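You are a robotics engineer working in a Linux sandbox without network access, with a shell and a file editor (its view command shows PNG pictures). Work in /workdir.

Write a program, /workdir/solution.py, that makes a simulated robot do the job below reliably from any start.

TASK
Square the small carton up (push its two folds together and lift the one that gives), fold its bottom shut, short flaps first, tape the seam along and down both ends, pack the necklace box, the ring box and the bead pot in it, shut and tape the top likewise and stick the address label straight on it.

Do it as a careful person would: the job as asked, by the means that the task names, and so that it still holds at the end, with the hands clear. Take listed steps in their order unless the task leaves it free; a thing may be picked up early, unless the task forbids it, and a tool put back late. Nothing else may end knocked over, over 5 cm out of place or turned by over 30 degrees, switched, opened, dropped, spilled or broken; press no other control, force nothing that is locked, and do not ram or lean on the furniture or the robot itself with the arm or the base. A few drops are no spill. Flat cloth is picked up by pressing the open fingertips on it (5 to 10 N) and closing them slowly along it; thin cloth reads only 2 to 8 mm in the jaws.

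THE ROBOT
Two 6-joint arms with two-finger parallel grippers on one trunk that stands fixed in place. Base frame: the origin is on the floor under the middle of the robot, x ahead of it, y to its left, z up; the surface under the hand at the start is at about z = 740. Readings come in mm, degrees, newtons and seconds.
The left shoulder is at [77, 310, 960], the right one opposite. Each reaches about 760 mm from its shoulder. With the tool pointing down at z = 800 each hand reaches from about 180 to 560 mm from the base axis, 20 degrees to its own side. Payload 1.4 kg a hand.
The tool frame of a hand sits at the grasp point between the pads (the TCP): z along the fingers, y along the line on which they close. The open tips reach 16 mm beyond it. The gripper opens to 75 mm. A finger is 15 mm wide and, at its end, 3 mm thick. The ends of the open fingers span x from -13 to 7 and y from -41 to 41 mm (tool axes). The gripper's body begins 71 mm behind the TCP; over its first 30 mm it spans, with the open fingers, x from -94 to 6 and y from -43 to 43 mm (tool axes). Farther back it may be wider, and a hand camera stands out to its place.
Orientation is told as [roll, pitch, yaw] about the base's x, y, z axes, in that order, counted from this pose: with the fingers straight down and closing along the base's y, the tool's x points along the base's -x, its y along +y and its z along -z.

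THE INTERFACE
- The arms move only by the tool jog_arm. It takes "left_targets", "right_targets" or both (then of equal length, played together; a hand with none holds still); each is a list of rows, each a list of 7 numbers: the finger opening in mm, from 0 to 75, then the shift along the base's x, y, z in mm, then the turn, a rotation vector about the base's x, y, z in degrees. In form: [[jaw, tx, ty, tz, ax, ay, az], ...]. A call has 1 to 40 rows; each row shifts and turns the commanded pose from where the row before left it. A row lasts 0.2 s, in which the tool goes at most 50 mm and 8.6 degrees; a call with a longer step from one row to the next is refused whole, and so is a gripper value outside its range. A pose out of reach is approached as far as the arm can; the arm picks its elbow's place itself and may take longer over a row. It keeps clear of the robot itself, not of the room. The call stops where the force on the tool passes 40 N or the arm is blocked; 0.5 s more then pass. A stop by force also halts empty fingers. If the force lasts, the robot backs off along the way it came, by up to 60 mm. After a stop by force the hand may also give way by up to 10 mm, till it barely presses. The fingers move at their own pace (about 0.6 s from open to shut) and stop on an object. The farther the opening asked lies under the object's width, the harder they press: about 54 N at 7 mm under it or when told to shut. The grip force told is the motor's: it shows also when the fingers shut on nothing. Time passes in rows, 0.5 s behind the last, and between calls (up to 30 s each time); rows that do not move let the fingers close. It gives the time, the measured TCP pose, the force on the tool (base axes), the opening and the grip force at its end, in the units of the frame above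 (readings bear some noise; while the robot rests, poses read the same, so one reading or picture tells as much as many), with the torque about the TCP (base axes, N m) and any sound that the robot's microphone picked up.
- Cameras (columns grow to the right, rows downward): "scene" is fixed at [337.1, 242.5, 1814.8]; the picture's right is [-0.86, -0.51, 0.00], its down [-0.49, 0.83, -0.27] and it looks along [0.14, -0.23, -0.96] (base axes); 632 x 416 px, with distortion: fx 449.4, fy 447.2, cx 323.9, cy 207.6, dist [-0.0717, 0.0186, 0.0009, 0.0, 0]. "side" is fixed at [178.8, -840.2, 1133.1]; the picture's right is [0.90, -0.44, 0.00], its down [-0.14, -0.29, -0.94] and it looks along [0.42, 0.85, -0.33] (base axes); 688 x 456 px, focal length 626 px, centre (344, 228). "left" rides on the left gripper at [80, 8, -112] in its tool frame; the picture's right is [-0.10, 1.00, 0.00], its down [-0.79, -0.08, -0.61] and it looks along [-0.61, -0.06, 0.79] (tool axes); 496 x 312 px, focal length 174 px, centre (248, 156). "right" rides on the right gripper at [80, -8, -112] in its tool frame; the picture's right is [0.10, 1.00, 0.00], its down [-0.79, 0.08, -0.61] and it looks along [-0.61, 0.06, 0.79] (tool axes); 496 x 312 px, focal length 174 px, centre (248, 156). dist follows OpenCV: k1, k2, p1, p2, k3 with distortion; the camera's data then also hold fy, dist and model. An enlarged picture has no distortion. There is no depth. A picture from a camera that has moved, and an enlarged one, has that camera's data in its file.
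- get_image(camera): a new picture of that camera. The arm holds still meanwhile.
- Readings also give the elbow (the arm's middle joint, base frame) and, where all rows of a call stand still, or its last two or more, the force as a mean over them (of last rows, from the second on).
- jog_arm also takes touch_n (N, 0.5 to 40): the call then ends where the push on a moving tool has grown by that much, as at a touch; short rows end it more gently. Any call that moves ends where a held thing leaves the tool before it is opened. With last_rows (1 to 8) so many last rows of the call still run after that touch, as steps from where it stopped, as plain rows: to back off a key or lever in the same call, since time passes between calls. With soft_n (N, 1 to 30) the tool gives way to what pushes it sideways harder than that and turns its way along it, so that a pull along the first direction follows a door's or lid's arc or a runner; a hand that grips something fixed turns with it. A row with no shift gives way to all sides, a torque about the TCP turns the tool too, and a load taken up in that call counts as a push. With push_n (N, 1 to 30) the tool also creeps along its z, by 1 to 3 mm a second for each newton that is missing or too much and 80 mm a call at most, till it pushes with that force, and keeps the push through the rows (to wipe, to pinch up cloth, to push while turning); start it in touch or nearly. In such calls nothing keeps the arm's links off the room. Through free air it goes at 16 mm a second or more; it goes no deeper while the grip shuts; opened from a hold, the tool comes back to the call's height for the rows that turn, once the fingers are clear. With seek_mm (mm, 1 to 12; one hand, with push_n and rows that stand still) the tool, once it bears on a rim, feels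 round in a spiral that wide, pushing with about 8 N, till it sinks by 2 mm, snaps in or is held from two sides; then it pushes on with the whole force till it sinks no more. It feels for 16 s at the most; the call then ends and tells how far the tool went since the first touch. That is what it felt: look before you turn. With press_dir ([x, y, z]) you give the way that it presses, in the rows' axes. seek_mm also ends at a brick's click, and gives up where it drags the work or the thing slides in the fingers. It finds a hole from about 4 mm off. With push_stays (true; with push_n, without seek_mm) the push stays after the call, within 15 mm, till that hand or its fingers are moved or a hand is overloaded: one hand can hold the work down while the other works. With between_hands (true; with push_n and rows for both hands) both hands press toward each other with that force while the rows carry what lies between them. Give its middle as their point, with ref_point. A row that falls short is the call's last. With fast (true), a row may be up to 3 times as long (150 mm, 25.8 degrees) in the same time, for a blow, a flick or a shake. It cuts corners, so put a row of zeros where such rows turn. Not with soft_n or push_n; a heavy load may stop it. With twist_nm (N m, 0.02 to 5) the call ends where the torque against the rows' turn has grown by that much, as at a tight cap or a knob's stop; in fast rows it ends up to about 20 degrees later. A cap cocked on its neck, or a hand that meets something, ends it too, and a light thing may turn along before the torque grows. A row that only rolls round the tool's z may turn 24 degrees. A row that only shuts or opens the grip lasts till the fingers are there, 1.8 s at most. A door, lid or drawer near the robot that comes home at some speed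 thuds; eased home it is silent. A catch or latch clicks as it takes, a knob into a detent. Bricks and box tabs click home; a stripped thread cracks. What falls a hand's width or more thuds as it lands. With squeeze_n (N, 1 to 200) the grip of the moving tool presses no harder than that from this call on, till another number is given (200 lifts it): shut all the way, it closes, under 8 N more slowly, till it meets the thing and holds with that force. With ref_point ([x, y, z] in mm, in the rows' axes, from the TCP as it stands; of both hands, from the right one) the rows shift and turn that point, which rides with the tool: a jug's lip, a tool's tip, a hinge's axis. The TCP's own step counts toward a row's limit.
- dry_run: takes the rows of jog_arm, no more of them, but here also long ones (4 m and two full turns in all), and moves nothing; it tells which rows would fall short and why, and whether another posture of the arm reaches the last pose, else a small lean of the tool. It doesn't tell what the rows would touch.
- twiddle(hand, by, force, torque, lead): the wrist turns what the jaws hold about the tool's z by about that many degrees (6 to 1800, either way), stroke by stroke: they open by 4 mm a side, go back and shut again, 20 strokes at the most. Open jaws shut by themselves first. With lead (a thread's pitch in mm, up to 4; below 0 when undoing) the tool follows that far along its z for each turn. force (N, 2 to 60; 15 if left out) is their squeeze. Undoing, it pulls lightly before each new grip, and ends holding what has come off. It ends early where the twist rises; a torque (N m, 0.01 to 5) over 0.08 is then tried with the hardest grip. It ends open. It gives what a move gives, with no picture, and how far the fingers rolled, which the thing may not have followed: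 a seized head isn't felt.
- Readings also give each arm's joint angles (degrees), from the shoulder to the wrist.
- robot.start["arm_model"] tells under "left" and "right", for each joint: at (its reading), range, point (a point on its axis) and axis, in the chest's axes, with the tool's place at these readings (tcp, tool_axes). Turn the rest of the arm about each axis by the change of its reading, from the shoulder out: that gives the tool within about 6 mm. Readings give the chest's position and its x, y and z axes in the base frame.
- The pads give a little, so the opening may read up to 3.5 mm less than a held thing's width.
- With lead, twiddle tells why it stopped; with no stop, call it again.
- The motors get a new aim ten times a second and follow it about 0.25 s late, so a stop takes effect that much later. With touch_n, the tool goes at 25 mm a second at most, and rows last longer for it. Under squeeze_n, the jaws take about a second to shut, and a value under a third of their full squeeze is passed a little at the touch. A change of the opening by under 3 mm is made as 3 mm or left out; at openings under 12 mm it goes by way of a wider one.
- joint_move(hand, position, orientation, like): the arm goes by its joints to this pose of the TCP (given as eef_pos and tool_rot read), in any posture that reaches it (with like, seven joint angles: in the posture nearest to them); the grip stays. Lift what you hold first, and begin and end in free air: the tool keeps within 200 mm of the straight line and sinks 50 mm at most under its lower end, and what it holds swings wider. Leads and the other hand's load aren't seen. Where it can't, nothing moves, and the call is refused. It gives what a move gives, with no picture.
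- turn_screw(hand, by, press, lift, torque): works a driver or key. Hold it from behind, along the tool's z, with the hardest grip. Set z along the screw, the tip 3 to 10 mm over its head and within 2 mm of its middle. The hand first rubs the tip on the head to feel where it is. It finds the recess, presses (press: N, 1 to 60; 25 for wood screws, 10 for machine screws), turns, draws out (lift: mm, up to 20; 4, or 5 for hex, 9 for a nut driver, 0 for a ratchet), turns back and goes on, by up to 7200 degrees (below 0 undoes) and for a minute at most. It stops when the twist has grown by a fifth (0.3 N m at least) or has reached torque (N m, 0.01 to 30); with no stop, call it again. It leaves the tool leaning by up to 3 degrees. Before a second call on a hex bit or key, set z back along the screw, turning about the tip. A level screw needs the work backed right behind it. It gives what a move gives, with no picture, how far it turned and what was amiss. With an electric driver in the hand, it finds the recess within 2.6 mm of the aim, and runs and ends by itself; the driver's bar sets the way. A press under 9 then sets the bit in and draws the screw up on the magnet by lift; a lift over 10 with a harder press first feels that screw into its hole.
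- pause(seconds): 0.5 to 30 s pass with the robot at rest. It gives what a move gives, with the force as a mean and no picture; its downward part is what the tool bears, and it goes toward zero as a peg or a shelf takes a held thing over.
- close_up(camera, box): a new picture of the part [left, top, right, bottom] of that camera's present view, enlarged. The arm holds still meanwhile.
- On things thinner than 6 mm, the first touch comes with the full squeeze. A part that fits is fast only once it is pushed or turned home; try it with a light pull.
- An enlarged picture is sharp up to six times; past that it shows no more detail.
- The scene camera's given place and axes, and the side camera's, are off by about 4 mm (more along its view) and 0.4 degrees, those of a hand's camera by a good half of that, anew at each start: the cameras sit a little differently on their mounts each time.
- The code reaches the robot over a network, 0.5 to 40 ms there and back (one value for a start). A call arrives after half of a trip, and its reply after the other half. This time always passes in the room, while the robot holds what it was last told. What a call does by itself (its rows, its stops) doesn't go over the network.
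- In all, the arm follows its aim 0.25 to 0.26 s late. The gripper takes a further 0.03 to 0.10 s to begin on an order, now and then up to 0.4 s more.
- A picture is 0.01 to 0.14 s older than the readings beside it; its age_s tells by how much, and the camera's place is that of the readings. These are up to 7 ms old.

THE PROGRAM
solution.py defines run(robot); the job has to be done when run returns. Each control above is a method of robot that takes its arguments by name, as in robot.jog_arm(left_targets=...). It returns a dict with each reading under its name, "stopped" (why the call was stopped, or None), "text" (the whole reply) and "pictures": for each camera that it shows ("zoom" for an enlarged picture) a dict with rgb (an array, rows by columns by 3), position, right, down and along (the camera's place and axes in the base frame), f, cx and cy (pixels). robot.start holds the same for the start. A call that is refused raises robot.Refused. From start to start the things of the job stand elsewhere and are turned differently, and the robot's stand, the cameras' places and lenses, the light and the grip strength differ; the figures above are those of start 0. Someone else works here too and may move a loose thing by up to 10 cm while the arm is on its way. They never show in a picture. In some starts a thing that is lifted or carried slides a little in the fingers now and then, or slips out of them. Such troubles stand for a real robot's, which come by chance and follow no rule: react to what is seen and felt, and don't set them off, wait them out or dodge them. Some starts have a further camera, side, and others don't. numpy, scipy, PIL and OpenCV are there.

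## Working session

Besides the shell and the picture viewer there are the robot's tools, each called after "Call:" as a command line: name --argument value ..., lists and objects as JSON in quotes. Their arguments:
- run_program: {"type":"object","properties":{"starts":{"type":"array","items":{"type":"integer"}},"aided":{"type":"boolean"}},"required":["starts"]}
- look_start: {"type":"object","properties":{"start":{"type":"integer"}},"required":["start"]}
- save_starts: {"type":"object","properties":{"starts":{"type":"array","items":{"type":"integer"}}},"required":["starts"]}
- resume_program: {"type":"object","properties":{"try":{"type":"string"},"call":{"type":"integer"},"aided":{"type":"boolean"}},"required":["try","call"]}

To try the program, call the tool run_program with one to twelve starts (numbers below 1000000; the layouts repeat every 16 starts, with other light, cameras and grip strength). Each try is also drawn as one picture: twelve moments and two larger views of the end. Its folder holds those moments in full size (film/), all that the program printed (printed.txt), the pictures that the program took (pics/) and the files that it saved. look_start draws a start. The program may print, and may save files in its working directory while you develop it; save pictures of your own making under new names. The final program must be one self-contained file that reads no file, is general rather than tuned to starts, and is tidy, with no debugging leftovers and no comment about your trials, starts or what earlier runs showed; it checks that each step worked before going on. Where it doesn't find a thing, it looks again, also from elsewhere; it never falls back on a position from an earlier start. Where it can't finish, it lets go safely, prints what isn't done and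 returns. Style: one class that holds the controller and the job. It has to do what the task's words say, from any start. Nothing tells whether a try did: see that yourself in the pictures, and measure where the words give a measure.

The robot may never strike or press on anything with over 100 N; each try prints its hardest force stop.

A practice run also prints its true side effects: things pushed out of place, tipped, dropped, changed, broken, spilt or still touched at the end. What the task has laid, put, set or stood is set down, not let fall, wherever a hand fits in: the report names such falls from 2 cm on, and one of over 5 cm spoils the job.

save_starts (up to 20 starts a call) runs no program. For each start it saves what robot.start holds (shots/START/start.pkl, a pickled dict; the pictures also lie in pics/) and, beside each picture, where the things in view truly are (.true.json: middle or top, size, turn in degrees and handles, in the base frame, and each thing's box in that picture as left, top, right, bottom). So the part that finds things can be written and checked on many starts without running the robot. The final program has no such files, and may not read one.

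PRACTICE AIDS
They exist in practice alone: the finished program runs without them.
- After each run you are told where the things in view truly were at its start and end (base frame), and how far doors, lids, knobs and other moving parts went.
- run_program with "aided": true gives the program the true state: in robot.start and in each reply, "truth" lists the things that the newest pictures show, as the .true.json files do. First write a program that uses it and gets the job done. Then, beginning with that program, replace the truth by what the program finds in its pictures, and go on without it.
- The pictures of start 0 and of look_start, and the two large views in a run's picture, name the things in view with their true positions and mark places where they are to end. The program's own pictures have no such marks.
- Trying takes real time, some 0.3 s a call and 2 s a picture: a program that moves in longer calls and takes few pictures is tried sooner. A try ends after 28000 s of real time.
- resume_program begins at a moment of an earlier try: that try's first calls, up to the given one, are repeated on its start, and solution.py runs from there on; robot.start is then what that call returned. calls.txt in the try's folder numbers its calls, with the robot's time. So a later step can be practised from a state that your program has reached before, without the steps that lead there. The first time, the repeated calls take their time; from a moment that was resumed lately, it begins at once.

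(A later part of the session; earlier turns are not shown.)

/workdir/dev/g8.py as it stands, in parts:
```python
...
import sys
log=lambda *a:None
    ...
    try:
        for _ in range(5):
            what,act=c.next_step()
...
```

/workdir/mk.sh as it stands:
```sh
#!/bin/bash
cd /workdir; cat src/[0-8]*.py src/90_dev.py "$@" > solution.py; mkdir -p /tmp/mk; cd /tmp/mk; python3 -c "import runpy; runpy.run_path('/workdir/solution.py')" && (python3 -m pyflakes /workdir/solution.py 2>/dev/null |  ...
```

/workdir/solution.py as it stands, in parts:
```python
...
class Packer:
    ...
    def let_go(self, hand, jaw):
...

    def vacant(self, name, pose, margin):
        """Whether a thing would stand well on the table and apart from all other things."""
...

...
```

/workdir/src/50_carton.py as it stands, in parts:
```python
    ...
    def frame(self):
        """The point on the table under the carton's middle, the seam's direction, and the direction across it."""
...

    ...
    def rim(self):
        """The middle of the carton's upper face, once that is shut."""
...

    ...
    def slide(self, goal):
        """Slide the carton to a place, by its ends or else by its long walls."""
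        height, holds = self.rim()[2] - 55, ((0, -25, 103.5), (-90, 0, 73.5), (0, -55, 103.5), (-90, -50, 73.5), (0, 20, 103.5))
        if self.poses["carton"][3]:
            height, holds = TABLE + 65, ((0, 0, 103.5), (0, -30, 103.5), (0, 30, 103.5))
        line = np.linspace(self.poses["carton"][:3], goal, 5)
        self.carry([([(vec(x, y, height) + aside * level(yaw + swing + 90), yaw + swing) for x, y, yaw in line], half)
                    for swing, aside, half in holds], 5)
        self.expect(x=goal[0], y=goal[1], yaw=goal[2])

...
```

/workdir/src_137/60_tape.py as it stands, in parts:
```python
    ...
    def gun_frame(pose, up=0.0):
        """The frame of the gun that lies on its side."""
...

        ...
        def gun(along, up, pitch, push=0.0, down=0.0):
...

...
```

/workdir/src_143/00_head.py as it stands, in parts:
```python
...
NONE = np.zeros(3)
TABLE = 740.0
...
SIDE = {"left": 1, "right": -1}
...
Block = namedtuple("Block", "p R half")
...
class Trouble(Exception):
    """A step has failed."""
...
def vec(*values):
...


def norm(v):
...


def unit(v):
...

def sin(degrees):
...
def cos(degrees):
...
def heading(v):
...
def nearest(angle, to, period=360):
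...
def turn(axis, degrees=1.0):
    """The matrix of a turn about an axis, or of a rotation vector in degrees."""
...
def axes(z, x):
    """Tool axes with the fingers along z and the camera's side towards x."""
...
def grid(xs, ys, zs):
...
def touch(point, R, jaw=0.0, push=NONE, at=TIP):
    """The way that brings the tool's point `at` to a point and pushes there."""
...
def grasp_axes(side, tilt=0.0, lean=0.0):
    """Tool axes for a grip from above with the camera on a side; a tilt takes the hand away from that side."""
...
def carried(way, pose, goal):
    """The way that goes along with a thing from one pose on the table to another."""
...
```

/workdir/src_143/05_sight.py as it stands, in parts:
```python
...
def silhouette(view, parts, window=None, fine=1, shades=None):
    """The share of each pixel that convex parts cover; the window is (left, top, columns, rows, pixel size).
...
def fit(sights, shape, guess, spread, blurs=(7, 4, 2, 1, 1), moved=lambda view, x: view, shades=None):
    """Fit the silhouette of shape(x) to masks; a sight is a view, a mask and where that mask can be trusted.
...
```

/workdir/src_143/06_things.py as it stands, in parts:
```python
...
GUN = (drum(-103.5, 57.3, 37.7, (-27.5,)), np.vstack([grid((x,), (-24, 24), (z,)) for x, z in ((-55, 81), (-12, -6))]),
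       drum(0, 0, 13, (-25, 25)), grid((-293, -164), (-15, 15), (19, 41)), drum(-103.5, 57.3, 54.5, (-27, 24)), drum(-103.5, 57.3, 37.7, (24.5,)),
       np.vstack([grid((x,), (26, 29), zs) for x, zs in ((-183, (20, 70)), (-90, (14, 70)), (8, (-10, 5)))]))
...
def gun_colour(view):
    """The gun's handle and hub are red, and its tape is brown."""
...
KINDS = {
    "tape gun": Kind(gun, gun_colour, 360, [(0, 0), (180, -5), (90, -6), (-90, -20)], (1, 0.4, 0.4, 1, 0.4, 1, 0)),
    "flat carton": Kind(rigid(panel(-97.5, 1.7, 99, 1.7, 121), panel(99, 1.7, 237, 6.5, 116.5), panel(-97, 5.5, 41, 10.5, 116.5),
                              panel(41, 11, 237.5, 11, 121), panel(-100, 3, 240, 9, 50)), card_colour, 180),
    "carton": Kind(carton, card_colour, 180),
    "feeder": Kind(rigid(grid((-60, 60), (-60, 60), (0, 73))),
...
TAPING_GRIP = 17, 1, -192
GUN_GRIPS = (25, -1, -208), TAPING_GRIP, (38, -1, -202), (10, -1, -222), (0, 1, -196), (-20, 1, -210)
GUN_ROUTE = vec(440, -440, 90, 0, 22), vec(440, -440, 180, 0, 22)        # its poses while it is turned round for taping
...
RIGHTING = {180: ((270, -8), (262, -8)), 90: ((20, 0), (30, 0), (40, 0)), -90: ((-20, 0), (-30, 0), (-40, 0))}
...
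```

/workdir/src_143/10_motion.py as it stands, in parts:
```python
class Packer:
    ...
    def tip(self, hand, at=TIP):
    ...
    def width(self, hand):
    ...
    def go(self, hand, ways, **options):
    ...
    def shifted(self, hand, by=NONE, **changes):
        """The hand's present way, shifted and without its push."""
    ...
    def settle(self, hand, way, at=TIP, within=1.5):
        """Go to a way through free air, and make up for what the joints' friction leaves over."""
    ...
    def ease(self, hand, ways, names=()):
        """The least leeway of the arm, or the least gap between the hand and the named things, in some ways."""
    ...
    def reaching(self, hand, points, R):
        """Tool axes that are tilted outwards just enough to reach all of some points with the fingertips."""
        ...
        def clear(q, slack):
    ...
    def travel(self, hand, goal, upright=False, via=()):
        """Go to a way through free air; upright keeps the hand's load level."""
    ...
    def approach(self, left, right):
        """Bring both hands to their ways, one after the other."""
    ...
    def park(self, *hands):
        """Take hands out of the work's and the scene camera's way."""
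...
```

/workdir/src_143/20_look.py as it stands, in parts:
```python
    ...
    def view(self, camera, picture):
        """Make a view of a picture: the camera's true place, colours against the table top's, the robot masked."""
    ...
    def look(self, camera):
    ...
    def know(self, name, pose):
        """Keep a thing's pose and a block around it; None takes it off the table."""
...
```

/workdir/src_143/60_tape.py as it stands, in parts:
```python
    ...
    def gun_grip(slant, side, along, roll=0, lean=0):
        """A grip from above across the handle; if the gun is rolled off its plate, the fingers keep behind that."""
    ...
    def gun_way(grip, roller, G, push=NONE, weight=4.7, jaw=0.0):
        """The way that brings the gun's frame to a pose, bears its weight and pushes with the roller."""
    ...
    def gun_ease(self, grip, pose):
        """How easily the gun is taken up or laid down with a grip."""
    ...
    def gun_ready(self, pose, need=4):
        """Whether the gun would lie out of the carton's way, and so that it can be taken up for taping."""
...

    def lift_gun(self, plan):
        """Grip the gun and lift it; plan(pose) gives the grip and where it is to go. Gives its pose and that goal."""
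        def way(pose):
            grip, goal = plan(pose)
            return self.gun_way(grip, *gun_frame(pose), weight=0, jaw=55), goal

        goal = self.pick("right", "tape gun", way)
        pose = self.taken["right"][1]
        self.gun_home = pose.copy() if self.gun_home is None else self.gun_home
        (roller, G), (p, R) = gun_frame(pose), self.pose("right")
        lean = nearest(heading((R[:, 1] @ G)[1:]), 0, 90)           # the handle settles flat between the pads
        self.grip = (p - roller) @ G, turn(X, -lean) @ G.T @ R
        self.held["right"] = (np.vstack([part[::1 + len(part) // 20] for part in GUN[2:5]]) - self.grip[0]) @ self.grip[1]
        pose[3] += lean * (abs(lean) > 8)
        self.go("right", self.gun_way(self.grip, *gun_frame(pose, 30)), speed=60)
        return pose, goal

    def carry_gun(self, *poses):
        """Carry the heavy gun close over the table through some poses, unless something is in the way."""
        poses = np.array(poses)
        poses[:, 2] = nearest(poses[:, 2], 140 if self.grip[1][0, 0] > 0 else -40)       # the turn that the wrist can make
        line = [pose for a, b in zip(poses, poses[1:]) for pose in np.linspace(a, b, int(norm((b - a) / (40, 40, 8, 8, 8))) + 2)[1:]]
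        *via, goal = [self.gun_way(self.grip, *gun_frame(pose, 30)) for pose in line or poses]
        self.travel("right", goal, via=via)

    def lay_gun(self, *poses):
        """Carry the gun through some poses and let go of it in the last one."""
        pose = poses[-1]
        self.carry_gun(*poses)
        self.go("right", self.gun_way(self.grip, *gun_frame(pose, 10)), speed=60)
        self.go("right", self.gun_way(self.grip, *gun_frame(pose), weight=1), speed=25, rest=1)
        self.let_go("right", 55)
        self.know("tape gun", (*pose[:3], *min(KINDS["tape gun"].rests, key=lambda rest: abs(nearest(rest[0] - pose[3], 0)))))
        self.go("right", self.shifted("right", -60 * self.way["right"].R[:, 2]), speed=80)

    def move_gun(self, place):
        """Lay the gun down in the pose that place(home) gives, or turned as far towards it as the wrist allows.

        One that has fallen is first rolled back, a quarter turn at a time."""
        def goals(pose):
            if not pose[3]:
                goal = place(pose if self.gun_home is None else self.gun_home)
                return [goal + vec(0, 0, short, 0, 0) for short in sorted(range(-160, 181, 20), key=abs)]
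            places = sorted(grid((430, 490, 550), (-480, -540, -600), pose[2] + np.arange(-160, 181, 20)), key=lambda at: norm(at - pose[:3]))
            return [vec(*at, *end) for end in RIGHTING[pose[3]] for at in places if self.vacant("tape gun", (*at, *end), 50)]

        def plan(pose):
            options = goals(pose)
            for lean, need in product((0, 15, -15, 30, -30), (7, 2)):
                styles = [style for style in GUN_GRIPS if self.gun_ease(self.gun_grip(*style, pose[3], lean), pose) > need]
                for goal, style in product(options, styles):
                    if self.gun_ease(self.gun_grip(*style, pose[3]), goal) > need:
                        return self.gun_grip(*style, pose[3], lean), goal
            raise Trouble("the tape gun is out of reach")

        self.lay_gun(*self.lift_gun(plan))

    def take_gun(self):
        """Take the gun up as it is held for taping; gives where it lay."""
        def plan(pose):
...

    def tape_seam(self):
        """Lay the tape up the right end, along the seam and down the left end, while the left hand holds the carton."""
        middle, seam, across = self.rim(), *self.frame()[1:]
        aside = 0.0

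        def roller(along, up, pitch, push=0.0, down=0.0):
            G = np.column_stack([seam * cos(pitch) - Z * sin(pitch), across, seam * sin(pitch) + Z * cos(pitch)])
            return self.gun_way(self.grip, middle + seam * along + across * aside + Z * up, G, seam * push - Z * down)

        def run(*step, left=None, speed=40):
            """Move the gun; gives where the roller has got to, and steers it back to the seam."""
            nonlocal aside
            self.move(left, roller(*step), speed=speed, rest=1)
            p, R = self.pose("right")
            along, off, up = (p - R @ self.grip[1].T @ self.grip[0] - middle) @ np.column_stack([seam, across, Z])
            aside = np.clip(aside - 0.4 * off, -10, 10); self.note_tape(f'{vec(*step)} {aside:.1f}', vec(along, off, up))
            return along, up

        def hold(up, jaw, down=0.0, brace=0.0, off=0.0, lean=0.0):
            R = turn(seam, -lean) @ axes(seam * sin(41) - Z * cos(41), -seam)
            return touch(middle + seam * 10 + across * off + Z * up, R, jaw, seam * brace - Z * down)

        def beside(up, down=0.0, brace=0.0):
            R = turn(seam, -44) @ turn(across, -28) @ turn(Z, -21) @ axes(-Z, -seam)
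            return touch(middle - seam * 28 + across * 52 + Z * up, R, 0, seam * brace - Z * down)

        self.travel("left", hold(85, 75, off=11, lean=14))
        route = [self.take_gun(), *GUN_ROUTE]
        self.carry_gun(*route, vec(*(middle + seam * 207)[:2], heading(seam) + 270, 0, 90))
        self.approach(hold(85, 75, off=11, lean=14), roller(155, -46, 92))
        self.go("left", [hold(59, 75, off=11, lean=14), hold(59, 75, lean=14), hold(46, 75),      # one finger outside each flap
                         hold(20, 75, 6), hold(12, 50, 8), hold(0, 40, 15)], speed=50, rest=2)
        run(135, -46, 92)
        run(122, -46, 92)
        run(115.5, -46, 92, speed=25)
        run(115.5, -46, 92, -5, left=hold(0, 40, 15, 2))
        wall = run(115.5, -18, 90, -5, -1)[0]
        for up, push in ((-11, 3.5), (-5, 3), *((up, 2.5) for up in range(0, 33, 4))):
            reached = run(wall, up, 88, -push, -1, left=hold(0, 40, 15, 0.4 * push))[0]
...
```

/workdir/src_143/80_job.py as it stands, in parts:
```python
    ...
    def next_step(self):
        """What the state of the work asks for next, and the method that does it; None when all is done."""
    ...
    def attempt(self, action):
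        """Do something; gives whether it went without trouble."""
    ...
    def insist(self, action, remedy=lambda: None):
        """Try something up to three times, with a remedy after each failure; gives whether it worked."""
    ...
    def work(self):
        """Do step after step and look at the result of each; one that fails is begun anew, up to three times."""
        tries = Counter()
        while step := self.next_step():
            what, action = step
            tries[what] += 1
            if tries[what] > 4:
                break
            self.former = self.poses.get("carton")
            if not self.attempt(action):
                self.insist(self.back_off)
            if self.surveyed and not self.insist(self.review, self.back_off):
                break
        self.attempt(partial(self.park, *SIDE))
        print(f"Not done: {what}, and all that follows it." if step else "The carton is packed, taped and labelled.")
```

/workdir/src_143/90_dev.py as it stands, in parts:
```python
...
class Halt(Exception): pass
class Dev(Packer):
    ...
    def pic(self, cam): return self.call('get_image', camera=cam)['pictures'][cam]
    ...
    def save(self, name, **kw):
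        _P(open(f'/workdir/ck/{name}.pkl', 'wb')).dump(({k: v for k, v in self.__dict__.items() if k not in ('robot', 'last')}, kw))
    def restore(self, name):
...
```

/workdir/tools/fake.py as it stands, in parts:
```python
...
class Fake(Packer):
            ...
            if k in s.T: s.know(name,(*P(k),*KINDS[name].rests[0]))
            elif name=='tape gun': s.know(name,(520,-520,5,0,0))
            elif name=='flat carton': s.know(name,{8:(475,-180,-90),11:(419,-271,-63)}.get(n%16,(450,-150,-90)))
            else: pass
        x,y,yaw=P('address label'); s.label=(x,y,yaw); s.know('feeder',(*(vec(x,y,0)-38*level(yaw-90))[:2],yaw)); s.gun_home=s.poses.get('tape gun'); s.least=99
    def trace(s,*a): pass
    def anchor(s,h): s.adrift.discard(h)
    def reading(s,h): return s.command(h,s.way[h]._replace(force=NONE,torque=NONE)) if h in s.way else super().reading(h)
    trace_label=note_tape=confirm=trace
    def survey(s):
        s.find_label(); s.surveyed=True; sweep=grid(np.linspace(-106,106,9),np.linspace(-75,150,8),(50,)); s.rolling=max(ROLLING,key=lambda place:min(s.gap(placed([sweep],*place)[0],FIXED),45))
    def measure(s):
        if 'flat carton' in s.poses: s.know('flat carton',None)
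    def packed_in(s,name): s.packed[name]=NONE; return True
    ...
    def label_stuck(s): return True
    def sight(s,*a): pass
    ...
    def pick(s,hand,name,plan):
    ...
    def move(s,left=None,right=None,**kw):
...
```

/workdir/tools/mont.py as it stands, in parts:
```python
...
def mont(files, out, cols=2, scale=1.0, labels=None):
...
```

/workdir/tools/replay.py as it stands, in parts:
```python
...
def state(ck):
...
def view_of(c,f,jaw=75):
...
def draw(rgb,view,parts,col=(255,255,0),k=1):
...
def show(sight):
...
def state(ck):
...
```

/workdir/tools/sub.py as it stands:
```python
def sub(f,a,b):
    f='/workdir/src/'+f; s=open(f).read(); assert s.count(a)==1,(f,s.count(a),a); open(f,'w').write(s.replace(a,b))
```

```bash
cd /workdir; python3 - <<'E'
exec(open('/workdir/tools/sub.py').read())
sub('50_carton.py','((0, -25, 103.5), (-90, 0, 73.5), (0, -55, 103.5), (-90, -50, 73.5), (0, 20, 103.5))','((0, -25, 103.5), (-90, 0, 73.5), (-90, -50, 73.5), (0, 20, 103.5))')
s=open('src/60_tape.py').read()
a=s.index('    def lift_gun(self, plan):'); b=s.index('    def carry_gun(')
s=s[:a]+'''    def lift_gun(self, plan):
        """Grip the gun and lift it; plan(pose) gives the grip and where it is to go. Gives its pose and that goal."""
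        def way(pose):
            grip, goal = plan(pose)
            return self.gun_way(grip, *gun_frame(pose), weight=0, jaw=55), goal

        goal = self.pick("right", "tape gun", way)
        pose = self.taken["right"][1]
        self.gun_home = pose.copy() if self.gun_home is None else self.gun_home
        (roller, G), (p, R) = gun_frame(pose), self.pose("right")
        lean = nearest(heading((R[:, 1] @ G)[1:]), 0, 90)           # the handle settles flat between the pads
        self.grip = (p - roller) @ G, turn(X, -lean) @ G.T @ R
        self.held["right"] = (np.vstack([part[::1 + len(part) // 20] for part in GUN[2:5]]) - self.grip[0]) @ self.grip[1]
        self.follow_gun()
        self.go("right", self.gun_way(self.grip, *gun_frame(pose, 30)), speed=60)
        return pose, goal

    def follow_gun(self):
        """See with the hand's camera whether the gun has slid in the fingers, and go on with the grip as it is now."""
        view, (p, R) = self.look("right"), self.pose("right")

        def slid(change):
            return self.grip[0] + change[:3], turn(change[3:]) @ self.grip[1]

        def shape(change):
            place, T = slid(change)
            return [p + (part - place) @ T @ R.T for part in GUN]

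        change = np.zeros(6)
        for blurs in (10, 7, 4), (4, 2, 1):
            sight = view, gun_colour(view), view.free & (silhouette(view, shape(change)) > 0)
            change, _, misfit = fit([sight], shape, change, (10, 6, 2, 1, 1, 6), blurs, shades=KINDS["tape gun"].shades)
        log('in hand', change, misfit)

'''+s[b:]
open('src/60_tape.py','w').write(s)
E
cat > dev/h4.py <<'E'
exec(open('/workdir/tools/replay.py').read())
log=print
out=[]
for f in ('145_start82/pics/219_right.png','144_start82/pics/228_right.png'):
    c=state('141_82_167'); v,rgb=view_of(c,'/workdir/runs/'+f,21.8); c.look=lambda h:v; c.grip=c.gun_grip(*TAPING_GRIP); t=time.time()
    c.follow_gun(); print(time.time()-t)
    p,R=c.pose('right'); parts=[p+(q-c.grip[0])@c.grip[1]@R.T for q in GUN]
    rgb=np.ascontiguousarray(rgb); draw(rgb,v,parts)
    m=show((v,gun_colour(v),v.free&(silhouette(v,parts)>0))); s=(silhouette(v,parts,None,1,KINDS['tape gun'].shades)*255).astype(np.uint8)
    cv2.imwrite(f'/tmp/h{len(out)}.png',np.hstack([rgb,m,np.dstack([s]*3)])[...,::-1]); out.append(f'/tmp/h{len(out)}.png')
os.system('python3 tools/mont.py view/a.png 1 1.2 '+' '.join(out))
E
python3 dev/h4.py
```

```text
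in hand [-0.7 -0.8  2.  -0.3 -0.   1. ] 0.015462282
0.15523457527160645
in hand [-0.3 -2.5  1.6 -0.1 -0.5  1.9] 0.016161293
0.1549992561340332
```

View /workdir/view/a.png

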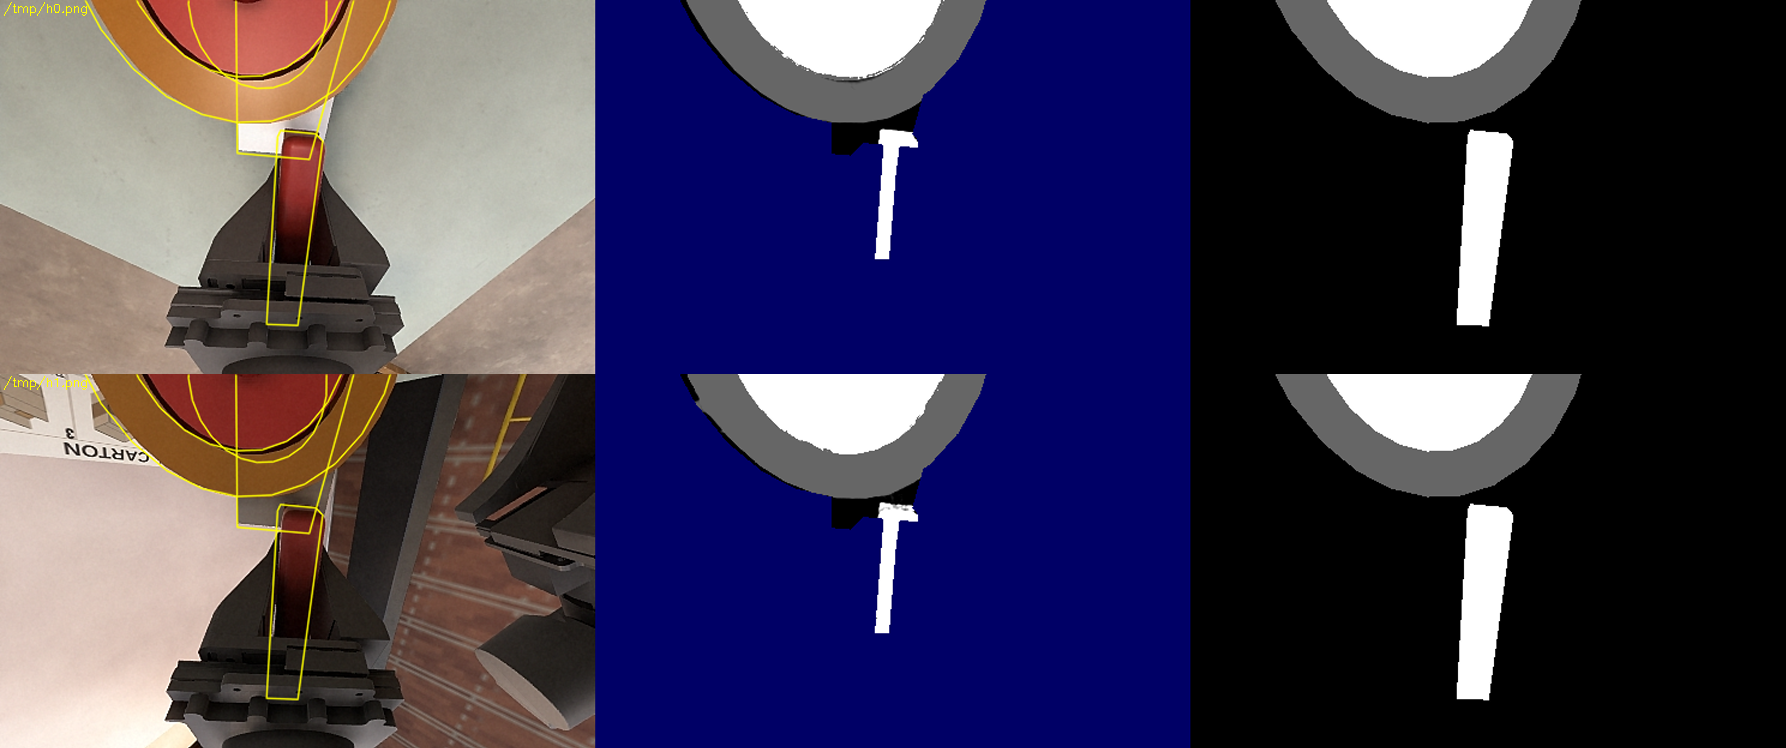

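```bash
cd /workdir; python3 - <<'E'
exec(open('/workdir/tools/sub.py').read())
s=open('src/60_tape.py').read()
a=s.index('    def lift_gun(self, plan):'); b=s.index('    def carry_gun(')
s=s[:a]+'''    def hold_gun(self, grip):
        self.grip = grip
        self.held["right"] = (np.vstack([part[::1 + len(part) // 20] for part in GUN[2:5]]) - grip[0]) @ grip[1]

    def lift_gun(self, plan):
        """Grip the gun and lift it; plan(pose) gives the grip and where it is to go, or None. Gives its pose and that goal."""
        def way(pose):
            if not (planned := plan(pose)):
                raise Trouble("the tape gun has been moved")
            return self.gun_way(planned[0], *gun_frame(pose), weight=0, jaw=55), planned[1]

        goal = self.pick("right", "tape gun", way)
        pose = self.taken["right"][1]
        self.gun_home = pose.copy() if self.gun_home is None else self.gun_home
        (roller, G), (p, R) = gun_frame(pose), self.pose("right")
        lean = nearest(heading((R[:, 1] @ G)[1:]), 0, 90)           # the handle settles flat between the pads
        self.hold_gun(((p - roller) @ G, turn(X, -lean) @ G.T @ R))
        self.go("right", self.gun_way(self.grip, *gun_frame(pose, 30)), speed=60)
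        return pose, goal

    def follow_gun(self):
        """See with the hand's camera whether the gun has slid in the fingers, and go on with the grip as it is now."""
        view, (p, R) = self.look("right"), self.pose("right")

        def slid(change):
            return self.grip[0] + change[:3], turn(change[3:]) @ self.grip[1]

        def shape(change):
            place, T = slid(change)
            return [p + (part - place) @ T @ R.T for part in GUN]

        change = np.zeros(6)
        for blurs in (10, 7, 4), (4, 2, 1):
            sight = view, gun_colour(view), view.free & (silhouette(view, shape(change)) > 0)
            change, _, misfit = fit([sight], shape, change, (10, 6, 2, 1, 1, 6), blurs, shades=KINDS["tape gun"].shades)
        log('      t#in hand', change, misfit)
        change[2:5] = 0
        if misfit < 0.1 and norm(shape(change)[2] - shape(0 * change)[2]).max() > 8:
            self.hold_gun(slid(change)); log('SLID', change, misfit)

'''+s[b:]
a=s.index('    def move_gun(self, place):'); b=s.index('    def tape_seam(')
s=s[:a]+'''    def gun_plan(self, place, pose):
        """A grip and a goal that bring the gun to the pose place(home), or as far towards it as the wrist allows.

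        One that has fallen is first rolled back, a quarter turn at a time."""
        if pose[3]:
            places = sorted(grid((430, 490, 550), (-480, -540, -600), pose[2] + np.arange(-160, 181, 20)), key=lambda at: norm(at - pose[:3]))
            goals = [vec(*at, *end) for end in RIGHTING[pose[3]] for at in places if self.vacant("tape gun", (*at, *end), 50)]
        else:
            goal = place(pose if self.gun_home is None else self.gun_home)
            goals = [goal + vec(0, 0, short, 0, 0) for short in sorted(range(-160, 181, 20), key=abs)]
        for need in 7, 2:
            grips = [grip for grip in (self.gun_grip(*style, pose[3]) for style in GUN_GRIPS) if self.gun_ease(grip, pose) > need]
            for goal, grip in product(goals, grips):
                if self.gun_ease(grip, goal) > need:
                    return grip, goal
        return None

    def tow_gun(self, plan):
        """Drag the gun by its handle, with the hand leaning as far as it has to, to the nearest pose that has a plan."""
        pose, others = self.poses["tape gun"], self.others("tape gun")
        grips = [self.gun_grip(*style, pose[3], lean) for lean in (0, 15, -15, 30, -30, 42, -42, 54, -54) for style in GUN_GRIPS]
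        ways = [self.gun_way(grip, *gun_frame(pose), weight=0) for grip in grips if self.gun_ease(grip, pose) > 4]
        shifts = sorted(grid(range(-240, 121, 40), range(-240, 241, 40), range(-90, 91, 30)), key=norm)

        def gap(pose):
            return self.gap(np.vstack(gun(pose)), others)

        for goal in (pose + vec(*shift, 0, 0) for shift in shifts):
            line = np.linspace(pose, goal, 7)
            if (self.vacant("tape gun", goal, 40) and max(self.gun_ease(self.gun_grip(*style, pose[3]), goal) for style in GUN_GRIPS) > 18
                    and min(map(gap, line)) > min(gap(pose) - 1, 20) and plan(goal)):
                for way in ways:
                    if self.ease("right", tow := [carried(way, pose, step) for step in line], others) > 4:
                        log('tow', pose, goal, way)
                        self.travel("right", way._replace(p=way.p - 60 * way.R[:, 2], jaw=55))
                        self.settle("right", way._replace(jaw=55))
                        self.go("right", self.shifted("right", jaw=0), rest=5, squeeze_n=20); log('tow width', self.width("right"))
                        self.go("right", tow, speed=60, spin=20, rest=1)
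                        return self.leave_gun(goal)
        raise Trouble("the tape gun is out of reach")

    def move_gun(self, place):
        """Bring the gun one step nearer to lying in the pose place(home)."""
        plan = partial(self.gun_plan, place)
        if plan(self.poses["tape gun"]):
            self.lay_gun(*self.lift_gun(plan))
        else:
            self.tow_gun(plan)

'''+s[b:]
open('src/60_tape.py','w').write(s)
sub('60_tape.py','''        self.carry_gun(*poses)
        self.go("right", self.gun_way(self.grip, *gun_frame(pose, 10)), speed=60)
        self.go("right", self.gun_way(self.grip, *gun_frame(pose), weight=1), speed=25, rest=1)
        self.let_go("right", 55)
''','''        self.carry_gun(*poses)
        self.follow_gun()
        self.go("right", self.gun_way(self.grip, *gun_frame(pose, 10)), speed=60)
        self.go("right", self.gun_way(self.grip, *gun_frame(pose), weight=1), speed=25, rest=1)
        self.leave_gun(pose)

    def leave_gun(self, pose):
        self.let_go("right", 55)
''')
sub('60_tape.py','''        route = [self.take_gun(), *GUN_ROUTE]
''','''        route = [self.lift_gun(lambda pose: self.gun_ready(pose, 1) and (self.gun_grip(*TAPING_GRIP), None))[0], *GUN_ROUTE]
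''')
sub('60_tape.py','''            nonlocal aside
            self.move(left''','''            nonlocal aside
            self.follow_gun()
            self.move(left''')
sub('60_tape.py','''        self.approach(hold(85, 75, off=11, lean=14), roller(155, -46, 92))
''','''        self.follow_gun()
        self.approach(hold(85, 75, off=11, lean=14), roller(155, -46, 92))
''')
sub('80_job.py','''        """Do step after step and look at the result of each; one that fails is begun anew, up to three times."""
        tries = Counter()
        while step := self.next_step():
            what, action = step
            tries[what] += 1
            if tries[what] > 4:
                break
            self.former = self.poses.get("carton")
            if not self.attempt(action):
                self.insist(self.back_off)
''','''        """Do step after step and look at the result of each; one that fails is begun anew, up to four times."""
        tries, failures = Counter(), Counter()
        while step := self.next_step():
            what, action = step
            tries[what] += 1
            if tries[what] > 10 or failures[what] > 4:
                break
            self.former = self.poses.get("carton")
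            if not self.attempt(action):
                failures[what] += 1
                self.insist(self.back_off)
''')
E
grep -n "take_gun\|lean" src/60_tape.py; cat dev/q8b.py; sed -i 's/^    trace_label=note_tape=confirm=trace/    trace_label=note_tape=confirm=follow_gun=trace/' tools/fake.py; (python3 dev/g8.py 1 & python3 dev/g8.py 2 > /tmp/g2; wait; cat /tmp/g2)
```

```text
5:    def gun_grip(slant, side, along, roll=0, lean=0):
7:        T = turn(X, -roll - lean)
8:        return (vec(along - 22 * bool(roll), 0, 30) + T @ Y * (9 * (not roll) - 0.45 * abs(lean)),
49:        lean = nearest(heading((R[:, 1] @ G)[1:]), 0, 90)           # the handle settles flat between the pads
50:        self.hold_gun(((p - roller) @ G, turn(X, -lean) @ G.T @ R))
114:        """Drag the gun by its handle, with the hand leaning as far as it has to, to the nearest pose that has a plan."""
116:        grips = [self.gun_grip(*style, pose[3], lean) for lean in (0, 15, -15, 30, -30, 42, -42, 54, -54) for style in GUN_GRIPS]
164:        def hold(up, jaw, down=0.0, brace=0.0, off=0.0, lean=0.0):
165:            R = turn(seam, -lean) @ axes(seam * sin(41) - Z * cos(41), -seam)
172:        self.travel("left", hold(85, 75, off=11, lean=14))
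176:        self.approach(hold(85, 75, off=11, lean=14), roller(155, -46, 92))
177:        self.go("left", [hold(59, 75, off=11, lean=14), hold(59, 75, lean=14), hold(46, 75),      # one finger outside each flap
exec(open('/workdir/tools/fake.py').read())
import sys
for n in map(int,sys.argv[1:]):
    t=time.time(); c=Fake(n); g=c.poses['tape gun']; 
    c.know('tape gun',{5:(444,-408,5,0,0),1:(548,-613,5,0,0),14:(449,-613,5,0,0)}.get(n,g)); c.gun_home=None
    print('== layout',n,c.poses['tape gun']); c.work(); print(c.steps[-3:],len(c.steps),c.robot.n,round(c.least,1),round(time.time()-t)); print({k:v for k,v in c.stat.items() if v[0]<6 or v[1]<15})
[ 516. -557.  -35.    0.    0.] [[500, -560, 30, 0, 0]] 0 6
[ 441. -497.   90.  180.   -5.] [[430, -540, 170, -90, -20], [390, -540, 230, -90, -20], [430, -540, 230, 0, 0]] 2 6
[ 464. -392.  173.   90.   -6.] [[430, -480, 153, 0, 0], [500, -560, 30, 0, 0]] 1 6
[ 463. -544.  169.  -90.  -20.] ['the tape gun is out of reach'] 9 6
[ 535. -566.   44.    0.    0.] [[535, -566, 14, 0, 0], [500, -560, 30, 0, 0]] 1 6
[ 613. -332.  150.  180.   -5.] ['the tape gun is out of reach'] 8 6
[ 399. -319.  127.   90.   -6.] [[430, -480, 127, 0, 0], [500, -560, 30, 0, 0]] 1 6
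[ 558. -498.  122.  -90.  -20.] ['the tape gun is out of reach'] 19 6
[ 533. -380.   91.    0.    0.] [[500, -560, -110, 0, 0]] 1 6
[ 616. -530.  109.  180.   -5.] ['the tape gun is out of reach'] 33 6
[ 437. -582.  128.   90.   -6.] ['the tape gun is out of reach'] 11 6
[ 462. -617.   52.  -90.  -20.] [[462, -617, 22, -90, -20], [490, -600, -38, 0, 0], [500, -560, 30, 0, 0]] 2 6
[ 629. -591.  117.    0.    0.] ['the tape gun is out of reach'] 7 6
[ 429. -444.  -66.  180.   -5.] [[550, -600, -166, -90, -20], 'the tape gun is out of reach'] 14 6
[ 458. -480.  113.    0.    0.] [[500, -560, -110, 0, 0]] 0 6
[ 436. -594.  -81.  180.   -5.] [[550, -600, -161, -90, -20], [470, -560, -101, -90, -20], [490, -540, -121, 0, 0]] 4 1
[ 577. -356. -126.   90.   -6.] [[497, -436, -96, 90, -6], [490, -480, -216, 0, 0], [500, -560, -110, 0, 0]] 4 6
[ 510. -305.  -28.  -90.  -20.] [[490, -480, -28, 0, 0], [500, -560, 30, 0, 0]] 1 6
[ 497. -532.  -55.    0.    0.] [[500, -560, 30, 0, 0]] 0 6
[ 588. -570. -142.  180.   -5.] [[548, -530, -82, 180, -5], [550, -540, -142, -90, -20], [470, -500, -112, -90, -20], [490, -480, -132, 0, 0], [500, -560, 30, 0, 0]] 6 5
[ 629. -386.   69.   90.   -6.] [[629, -386, 39, 90, -6], [550, -480, 19, 0, 0], [500, -560, 30, 0, 0]] 5 6
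[ 410. -602.   73.  -90.  -20.] [[410, -602, 43, -90, -20], [430, -600, 163, 0, 0], [500, -560, -110, 0, 0]] 2 6
[ 610. -429. -109.    0.    0.] [[570, -429, -79, 0, 0], [500, -560, 30, 0, 0]] 1 5
[ 432. -535.   37.  180.   -5.] [[430, -600, 157, -90, -20], 'the tape gun is out of reach'] 12 6
[ 414. -611.  120.   90.   -6.] [[374, -571, 90, 90, -6], [430, -600, 110, 0, 0], [500, -560, -110, 0, 0]] 2 6
[ 566. -383.  157.  -90.  -20.] ['the tape gun is out of reach'] 14 6
[ 587. -359. -165.    0.    0.] [[507, -359, -165, 0, 0], [500, -560, -110, 0, 0]] 1 6
[ 537. -617. -127.  180.   -5.] [[537, -617, -67, 180, -5], [550, -600, -167, -90, -20], 'the tape gun is out of reach'] 16 6
```

```bash
cd /workdir; cat > dev/a.py <<'E'
def main(c,n):
    c.things["unknown"] = [Block(vec(520, 0, TABLE), np.eye(3), vec(280, 900, 75))]
    c.park(*sorted(SIDE, key=lambda hand: -SIDE[hand] * c.way[hand].p[1])); c.things.clear()
    def g():
        c.pic('scene'); t=c.truth['red tape gun']; return vec(*t['centre'][:2],t['yaw'],0,0)
    for press,pull,d in ((6,4,vec(-60,0,0)),(10,7,vec(0,70,0)),(14,9,vec(60,0,0)),(10,7,vec(0,-60,0))):
        pose=g(); r,G=gun_frame(pose); P=r+G@vec(-125,-28,50)
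        R=c.reaching('right',[P,P+d,P+60*Z],grasp_axes(unit(vec(60,-300,0)-P*vec(1,1,0)),-8))
        c.travel('right',touch(P+50*Z,R)); c.go('right',touch(P+10*Z,R),speed=80); c.go('right',touch(P,R,0,-press*Z),speed=30,rest=1); a=c.tip('right')
        c.go('right',touch(P,R,0,-press*Z+pull*unit(d)),speed=30); c.go('right',touch(P+d,R,0,-press*Z+pull*unit(d)),speed=40,rest=2); b=c.tip('right'); F=c.read['right_ft_force']
        c.go('right',[touch(P+d,R,0,-press*Z),touch(P+d,R),touch(P+d+50*Z,R)],speed=60); c.park('right'); log(press,pull,d,'tip',b-a,F,'gun',g()-pose)
E
./mk.sh dev/a.py
```

```text
built
```

Call:
run_program --starts '[83]' --aided true

```text
start 83: the program ran to its end; ended at 72 s after 40 calls; force stops 0; side effects: none; picture: runs/149_start83/film.png
truly, at the start (base frame, mm): small carton middle [449.0, -176.0, 742.0], turned 13.0 degrees; necklace box middle [453.0, 86.0, 753.0], turned -86.0 degrees; small carton inside top [459.0, -220.0, 813.0], turned 13.0 degrees; ring box middle [375.0, 43.0, 758.0], turned -52.0 degrees; bead pot middle [376.0, 126.0, 767.0], turned 144.0 degrees; address label middle [629.0, 96.0, 815.0], turned -112.0 degrees; small carton left wall middle [420.0, -183.0, 748.0], turned to 2.0 degrees (shut 90.0, open 0.0); small carton left bottom flap middle [438.0, -263.0, 748.0], turned to 0.0 degrees (shut 90.0, open 0.0); small carton left top flap middle [401.0, -103.0, 748.0], turned to 0.0 degrees (shut 90.0, open 0.0); small carton front bottom flap middle [468.0, -260.0, 742.0], turned to 0.0 degrees (shut 90.0, open 0.0); small carton front top flap middle [429.0, -92.0, 742.0], turned to 0.0 degrees (shut 90.0, open 0.0); small carton back wall middle [585.0, -145.0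, 751.0], turned to 178.0 degrees (shut 90.0, open 0.0); small carton back bottom flap middle [605.0, -229.0, 751.0], turned to 0.0 degrees (shut 90.0, open 0.0); small carton back top flap middle [566.0, -61.0, 751.0], turned to 0.0 degrees (shut 90.0, open 0.0); small carton right bottom flap middle [633.0, -218.0, 744.0], turned to -0.0 degrees (shut 90.0, open 0.0); small carton right top flap middle [596.0, -58.0, 744.0], turned to -0.0 degrees (shut 90.0, open 0.0)
truly, at the end (base frame, mm): small carton middle [449.0, -176.0, 742.0], turned 13.0 degrees; necklace box middle [453.0, 86.0, 753.0], turned -86.0 degrees; small carton inside top [459.0, -220.0, 813.0], turned 13.0 degrees; ring box middle [375.0, 43.0, 758.0], turned -52.0 degrees; bead pot middle [376.0, 126.0, 767.0], turned 144.0 degrees; address label middle [629.0, 96.0, 815.0], turned -112.0 degrees; red tape gun middle [498.0, -503.0, 769.0], turned -2.0 degrees; small carton left bottom flap middle [438.0, -263.0, 748.0], turned to 0.0 degrees (shut 90.0, open 0.0)
truly, parts that move: small carton left wall turns from 90 (shut) to 0 (open) degrees: 2 at the start, 2 to 2 on the way, 2 at the end; small carton left bottom flap turns from 90 (shut) to 0 (open) degrees: 0 at the start, 0 to 0 on the way, 0 at the end; small carton left top flap turns from 90 (shut) to 0 (open) degrees: 0 at the start, 0 to 0 on the way, 0 at the end; small carton front bottom flap turns from 90 (shut) to 0 (open) degrees: 0 at the start, 0 to 0 on the way, 0 at the end; small carton front top flap turns from 90 (shut) to 0 (open) degrees: 0 at the start, 0 to 0 on the way, 0 at the end; small carton back wall turns from 90 (shut) to 0 (open) degrees: 178 at the start, 178 to 178 on the way, 178 at the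 end; small carton back bottom flap turns from 90 (shut) to 0 (open) degrees: 0 at the start, 0 to 0 on the way, 0 at the end; small carton back top flap turns from 90 (shut) to 0 (open) degrees: 0 at the start, 0 to 0 on the way, 0 at the end
```

```bash
cd /workdir; cat runs/149_start83/log.txt
```

```text
6 4 [-60.   0.   0.] tip [-67.4  -0.8  -0.6] [4.0, -0.2, 6.2] gun [-65.  -1.  -1.   0.   0.]
10 7 [ 0. 70.  0.] tip [-5.2 92.2  0.4] [1.4, -3.6, 9.6] gun [ -4.  90. -18.   0.   0.]
14 9 [60.  0.  0.] tip [120.6  -5.9  -0.9] [-2.5, -1.0, 5.2] gun [65.  4.  2.  0.  0.]
10 7 [  0. -60.   0.] tip [  5.  -97.5  -0.2] [-1.0, 2.0, 4.4] gun [  3. -83.  10.   0.   0.]
END cpu 1.17
```

```bash
cd /workdir; python3 - <<'E'
exec(open('/workdir/tools/sub.py').read())
s=open('src/60_tape.py').read()
a=s.index('    def tow_gun(self, plan):'); b=s.index('    def move_gun(')
s=s[:a]+'''    def tow_gun(self, plan):
        """Press the fingertips on the gun's roll and drag it to where there is a plan for it."""
        pose, others = self.poses["tape gun"], self.others("tape gun")
        top = vec(*gun(pose)[4].mean(axis=0)[:2], np.vstack(gun(pose))[:, 2].max())

        def gap(shift):
            return self.gap(np.vstack(gun(pose)) + shift, others)

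        places = sorted(grid(range(350, 591, 40), range(-630, -269, 40), (0,)), key=lambda place: norm(place[:2] - GUN_ROUTE[0][:2]))
        for shift in (place - vec(*pose[:2], 0) for place in places):
            goal = pose + vec(*shift, 0, 0)
            if self.vacant("tape gun", goal, 40) and min(map(gap, np.linspace(NONE, shift))) > min(gap(NONE) - 1, 20) and plan(goal):
                break
        else:
            raise Trouble("the tape gun is out of reach")
        log('tow', pose, goal)
        R = self.reaching("right", [top, top + Z * 50, top + shift], grasp_axes(unit((vec(60, -300, 0) - top) * vec(1, 1, 0)), -8))
        self.travel("right", touch(top + Z * 50, R))
        self.go("right", [touch(top + Z * 10, R), touch(top, R, 0, -6 * Z)], speed=40, rest=1)
        self.go("right", [touch(top + by, R, 0, 3.5 * unit(shift + 1e-3) - 6 * Z) for by in (NONE, shift)], speed=60, rest=1)
        self.know("tape gun", goal)
        self.go("right", [touch(top + shift, R, 0, -6 * Z), touch(top + shift, R), touch(top + shift + Z * 50, R)], speed=60)

'''+s[b:]
open('src/60_tape.py','w').write(s)
sub('60_tape.py','''        self.leave_gun(pose)

    def leave_gun(self, pose):
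''','')
sub('60_tape.py','roll=0, lean=0):','roll=0):')
sub('60_tape.py','''        T = turn(X, -roll - lean)
        return (vec(along - 22 * bool(roll), 0, 30) + T @ Y * (9 * (not roll) - 0.45 * abs(lean)),
                T @ axes(vec(sin(slant), cos(slant), 0), side * X))''','''        return vec(along - 22, 0, 30) if roll else vec(along, 9, 30), turn(X, -roll) @ axes(vec(sin(slant), cos(slant), 0), side * X)''')
E
sed -i 's/range(5):/range(7):/' dev/g8.py; (python3 dev/g8.py 1 & python3 dev/g8.py 2 > /tmp/g2; wait; cat /tmp/g2)
```

```text
[ 516. -557.  -35.    0.    0.] [[500, -560, 30, 0, 0]] 0 6
[ 441. -497.   90.  180.   -5.] [[430, -540, 170, -90, -20], [430, -350, 170, -90, -20], [430, -480, 170, 0, 0], [500, -560, 30, 0, 0]] 4 6
[ 464. -392.  173.   90.   -6.] [[430, -480, 153, 0, 0], [500, -560, 30, 0, 0]] 1 6
[ 463. -544.  169.  -90.  -20.] [[430, -350, 169, -90, -20], [430, -480, 169, 0, 0], [500, -560, 30, 0, 0]] 3 6
[ 535. -566.   44.    0.    0.] [[430, -430, 44, 0, 0], [500, -560, 30, 0, 0]] 1 6
[ 613. -332.  150.  180.   -5.] [[470, -430, 150, 180, -5], [490, -480, 190, -90, -20], [430, -430, 190, -90, -20], [430, -480, 170, 0, 0], [500, -560, 30, 0, 0]] 4 2
[ 399. -319.  127.   90.   -6.] [[430, -480, 127, 0, 0], [500, -560, 30, 0, 0]] 1 6
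[ 558. -498.  122.  -90.  -20.] [[430, -430, 122, -90, -20], [430, -480, 162, 0, 0], [500, -560, 30, 0, 0]] 2 6
[ 533. -380.   91.    0.    0.] [[500, -560, -110, 0, 0]] 1 6
[ 616. -530.  109.  180.   -5.] [[430, -430, 109, 180, -5], [490, -480, 189, -90, -20], [430, -390, 189, -90, -20], [430, -480, 169, 0, 0], [500, -560, 30, 0, 0]] 6 6
[ 437. -582.  128.   90.   -6.] [[430, -430, 128, 90, -6], [430, -480, 128, 0, 0], [500, -560, 30, 0, 0]] 2 6
[ 462. -617.   52.  -90.  -20.] [[430, -430, 52, -90, -20], [490, -480, -28, 0, 0], [500, -560, 30, 0, 0]] 2 6
[ 629. -591.  117.    0.    0.] [[430, -430, 117, 0, 0], [500, -560, 30, 0, 0]] 1 6
[ 429. -444.  -66.  180.   -5.] [[550, -600, -166, -90, -20], [430, -430, -166, -90, -20], [430, -480, -166, 0, 0], [500, -560, 30, 0, 0]] 5 5
[ 458. -480.  113.    0.    0.] [[500, -560, -110, 0, 0]] 1 6
[ 436. -594.  -81.  180.   -5.] [[550, -600, -161, -90, -20], [430, -430, -161, -90, -20], [430, -480, -181, 0, 0], [500, -560, 30, 0, 0]] 3 6
[ 577. -356. -126.   90.   -6.] [[430, -430, -126, 90, -6], [430, -480, -206, 0, 0], [500, -560, 30, 0, 0]] 2 6
[ 510. -305.  -28.  -90.  -20.] [[490, -480, -28, 0, 0], [500, -560, 30, 0, 0]] 1 6
[ 497. -532.  -55.    0.    0.] [[500, -560, 30, 0, 0]] 0 6
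[ 588. -570. -142.  180.   -5.] [[430, -430, -142, 180, -5], [430, -480, -182, -90, -20], [430, -390, -182, -90, -20], [430, -480, -182, 0, 0], [500, -560, 30, 0, 0]] 4 2
[ 629. -386.   69.   90.   -6.] [[430, -430, 69, 90, -6], [430, -480, 109, 0, 0], [500, -560, 30, 0, 0]] 2 6
[ 410. -602.   73.  -90.  -20.] [[430, -430, 73, -90, -20], [490, -480, 173, 0, 0], [500, -560, -110, 0, 0]] 2 6
[ 610. -429. -109.    0.    0.] [[430, -430, -109, 0, 0], [500, -560, 30, 0, 0]] 1 6
[ 432. -535.   37.  180.   -5.] [[430, -600, 157, -90, -20], [430, -350, 157, -90, -20], [430, -480, 177, 0, 0], [500, -560, 30, 0, 0]] 5 6
[ 414. -611.  120.   90.   -6.] [[430, -430, 120, 90, -6], [430, -480, 120, 0, 0], [500, -560, 30, 0, 0]] 2 6
[ 566. -383.  157.  -90.  -20.] [[430, -350, 157, -90, -20], [430, -480, 177, 0, 0], [500, -560, 30, 0, 0]] 3 6
[ 587. -359. -165.    0.    0.] [[430, -430, -165, 0, 0], [500, -560, 30, 0, 0]] 1 6
[ 537. -617. -127.  180.   -5.] [[430, -430, -127, 180, -5], [490, -480, -187, -90, -20], [430, -350, -187, -90, -20], [430, -480, -187, 0, 0], [500, -560, 30, 0, 0]] 5 6
```

```bash
cd /workdir; grep -H "STEP.*tape the bottom" runs/137_start8[78]/log.txt runs/137_start8[15]/log.txt; cat > dev/drop.py <<'E'
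def main(c,n):
    c.restore(CK[n]); c.adrift=set(); base=Dev.next_step
    for kind in DROPS[n]:
        middle, seam, across = c.rim(), *c.frame()[1:]
        def drop():
            route=[c.lift_gun(lambda pose:(c.gun_grip(*TAPING_GRIP),None))[0],*GUN_ROUTE]
            last=vec(*(middle + seam * 207)[:2], heading(seam) + 270, 0, 90); last[2]=nearest(last[2],180)
            if kind=='high':
                c.carry_gun(*route,last); pitch=92
                G = np.column_stack([seam * cos(pitch) - Z * sin(pitch), across, seam * sin(pitch) + Z * cos(pitch)])
                c.travel('right',c.gun_way(c.grip,middle+seam*155-46*Z,G))
            elif isinstance(kind,tuple): c.carry_gun(route[0],vec(*kind))
            else: c.carry_gun(*route,route[-1]+(last-route[-1])*kind)
            c.let_go('right',75); raise Trouble('dropped')
        steps=[('drop',drop)]
        def nxt(s=c):
            if steps: return steps.pop()
            r=base(s); log('   gun',s.poses.get('tape gun'),{k:v for k,v in s.truth.get('red tape gun',{}).items() if k in('centre','yaw','tilt')})
            if not r or r[0].startswith('tape the'): raise Halt()
            return r
        c.next_step=nxt; log('==== DROP',kind)
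        try: c.work(); break
        except Halt: pass
E
sed -i "s/if k not in ('robot', 'last')}/if k not in ('robot', 'last', 'next_step')}/" src/90_dev.py
```

```text
runs/137_start87/log.txt:STEP #172 391s slide the carton to where it can tape the bottom
runs/137_start87/log.txt:STEP #183 423s tape the bottom
runs/137_start88/log.txt:STEP #185 402s slide the carton to where it can tape the bottom
runs/137_start88/log.txt:STEP #196 437s tape the bottom
runs/137_start88/log.txt:STEP #258 575s slide the carton to where it can tape the bottom
runs/137_start88/log.txt:STEP #269 610s tape the bottom
runs/137_start81/log.txt:STEP #194 427s slide the carton to where it can tape the bottom
runs/137_start81/log.txt:STEP #205 460s tape the bottom
runs/137_start85/log.txt:STEP #150 336s slide the carton to where it can tape the bottom
runs/137_start85/log.txt:STEP #161 369s tape the bottom
```

```bash
cd /workdir; cat > dev/a.py <<'E'
CK={'87':'137_87_183','85':'137_85_161'}
DROPS={'87':[0.5,1.0,'high'],'85':[(490,-480,-60,-100,0),0.75,'high']}
E
./mk.sh dev/drop.py dev/a.py
```

```text
built
```

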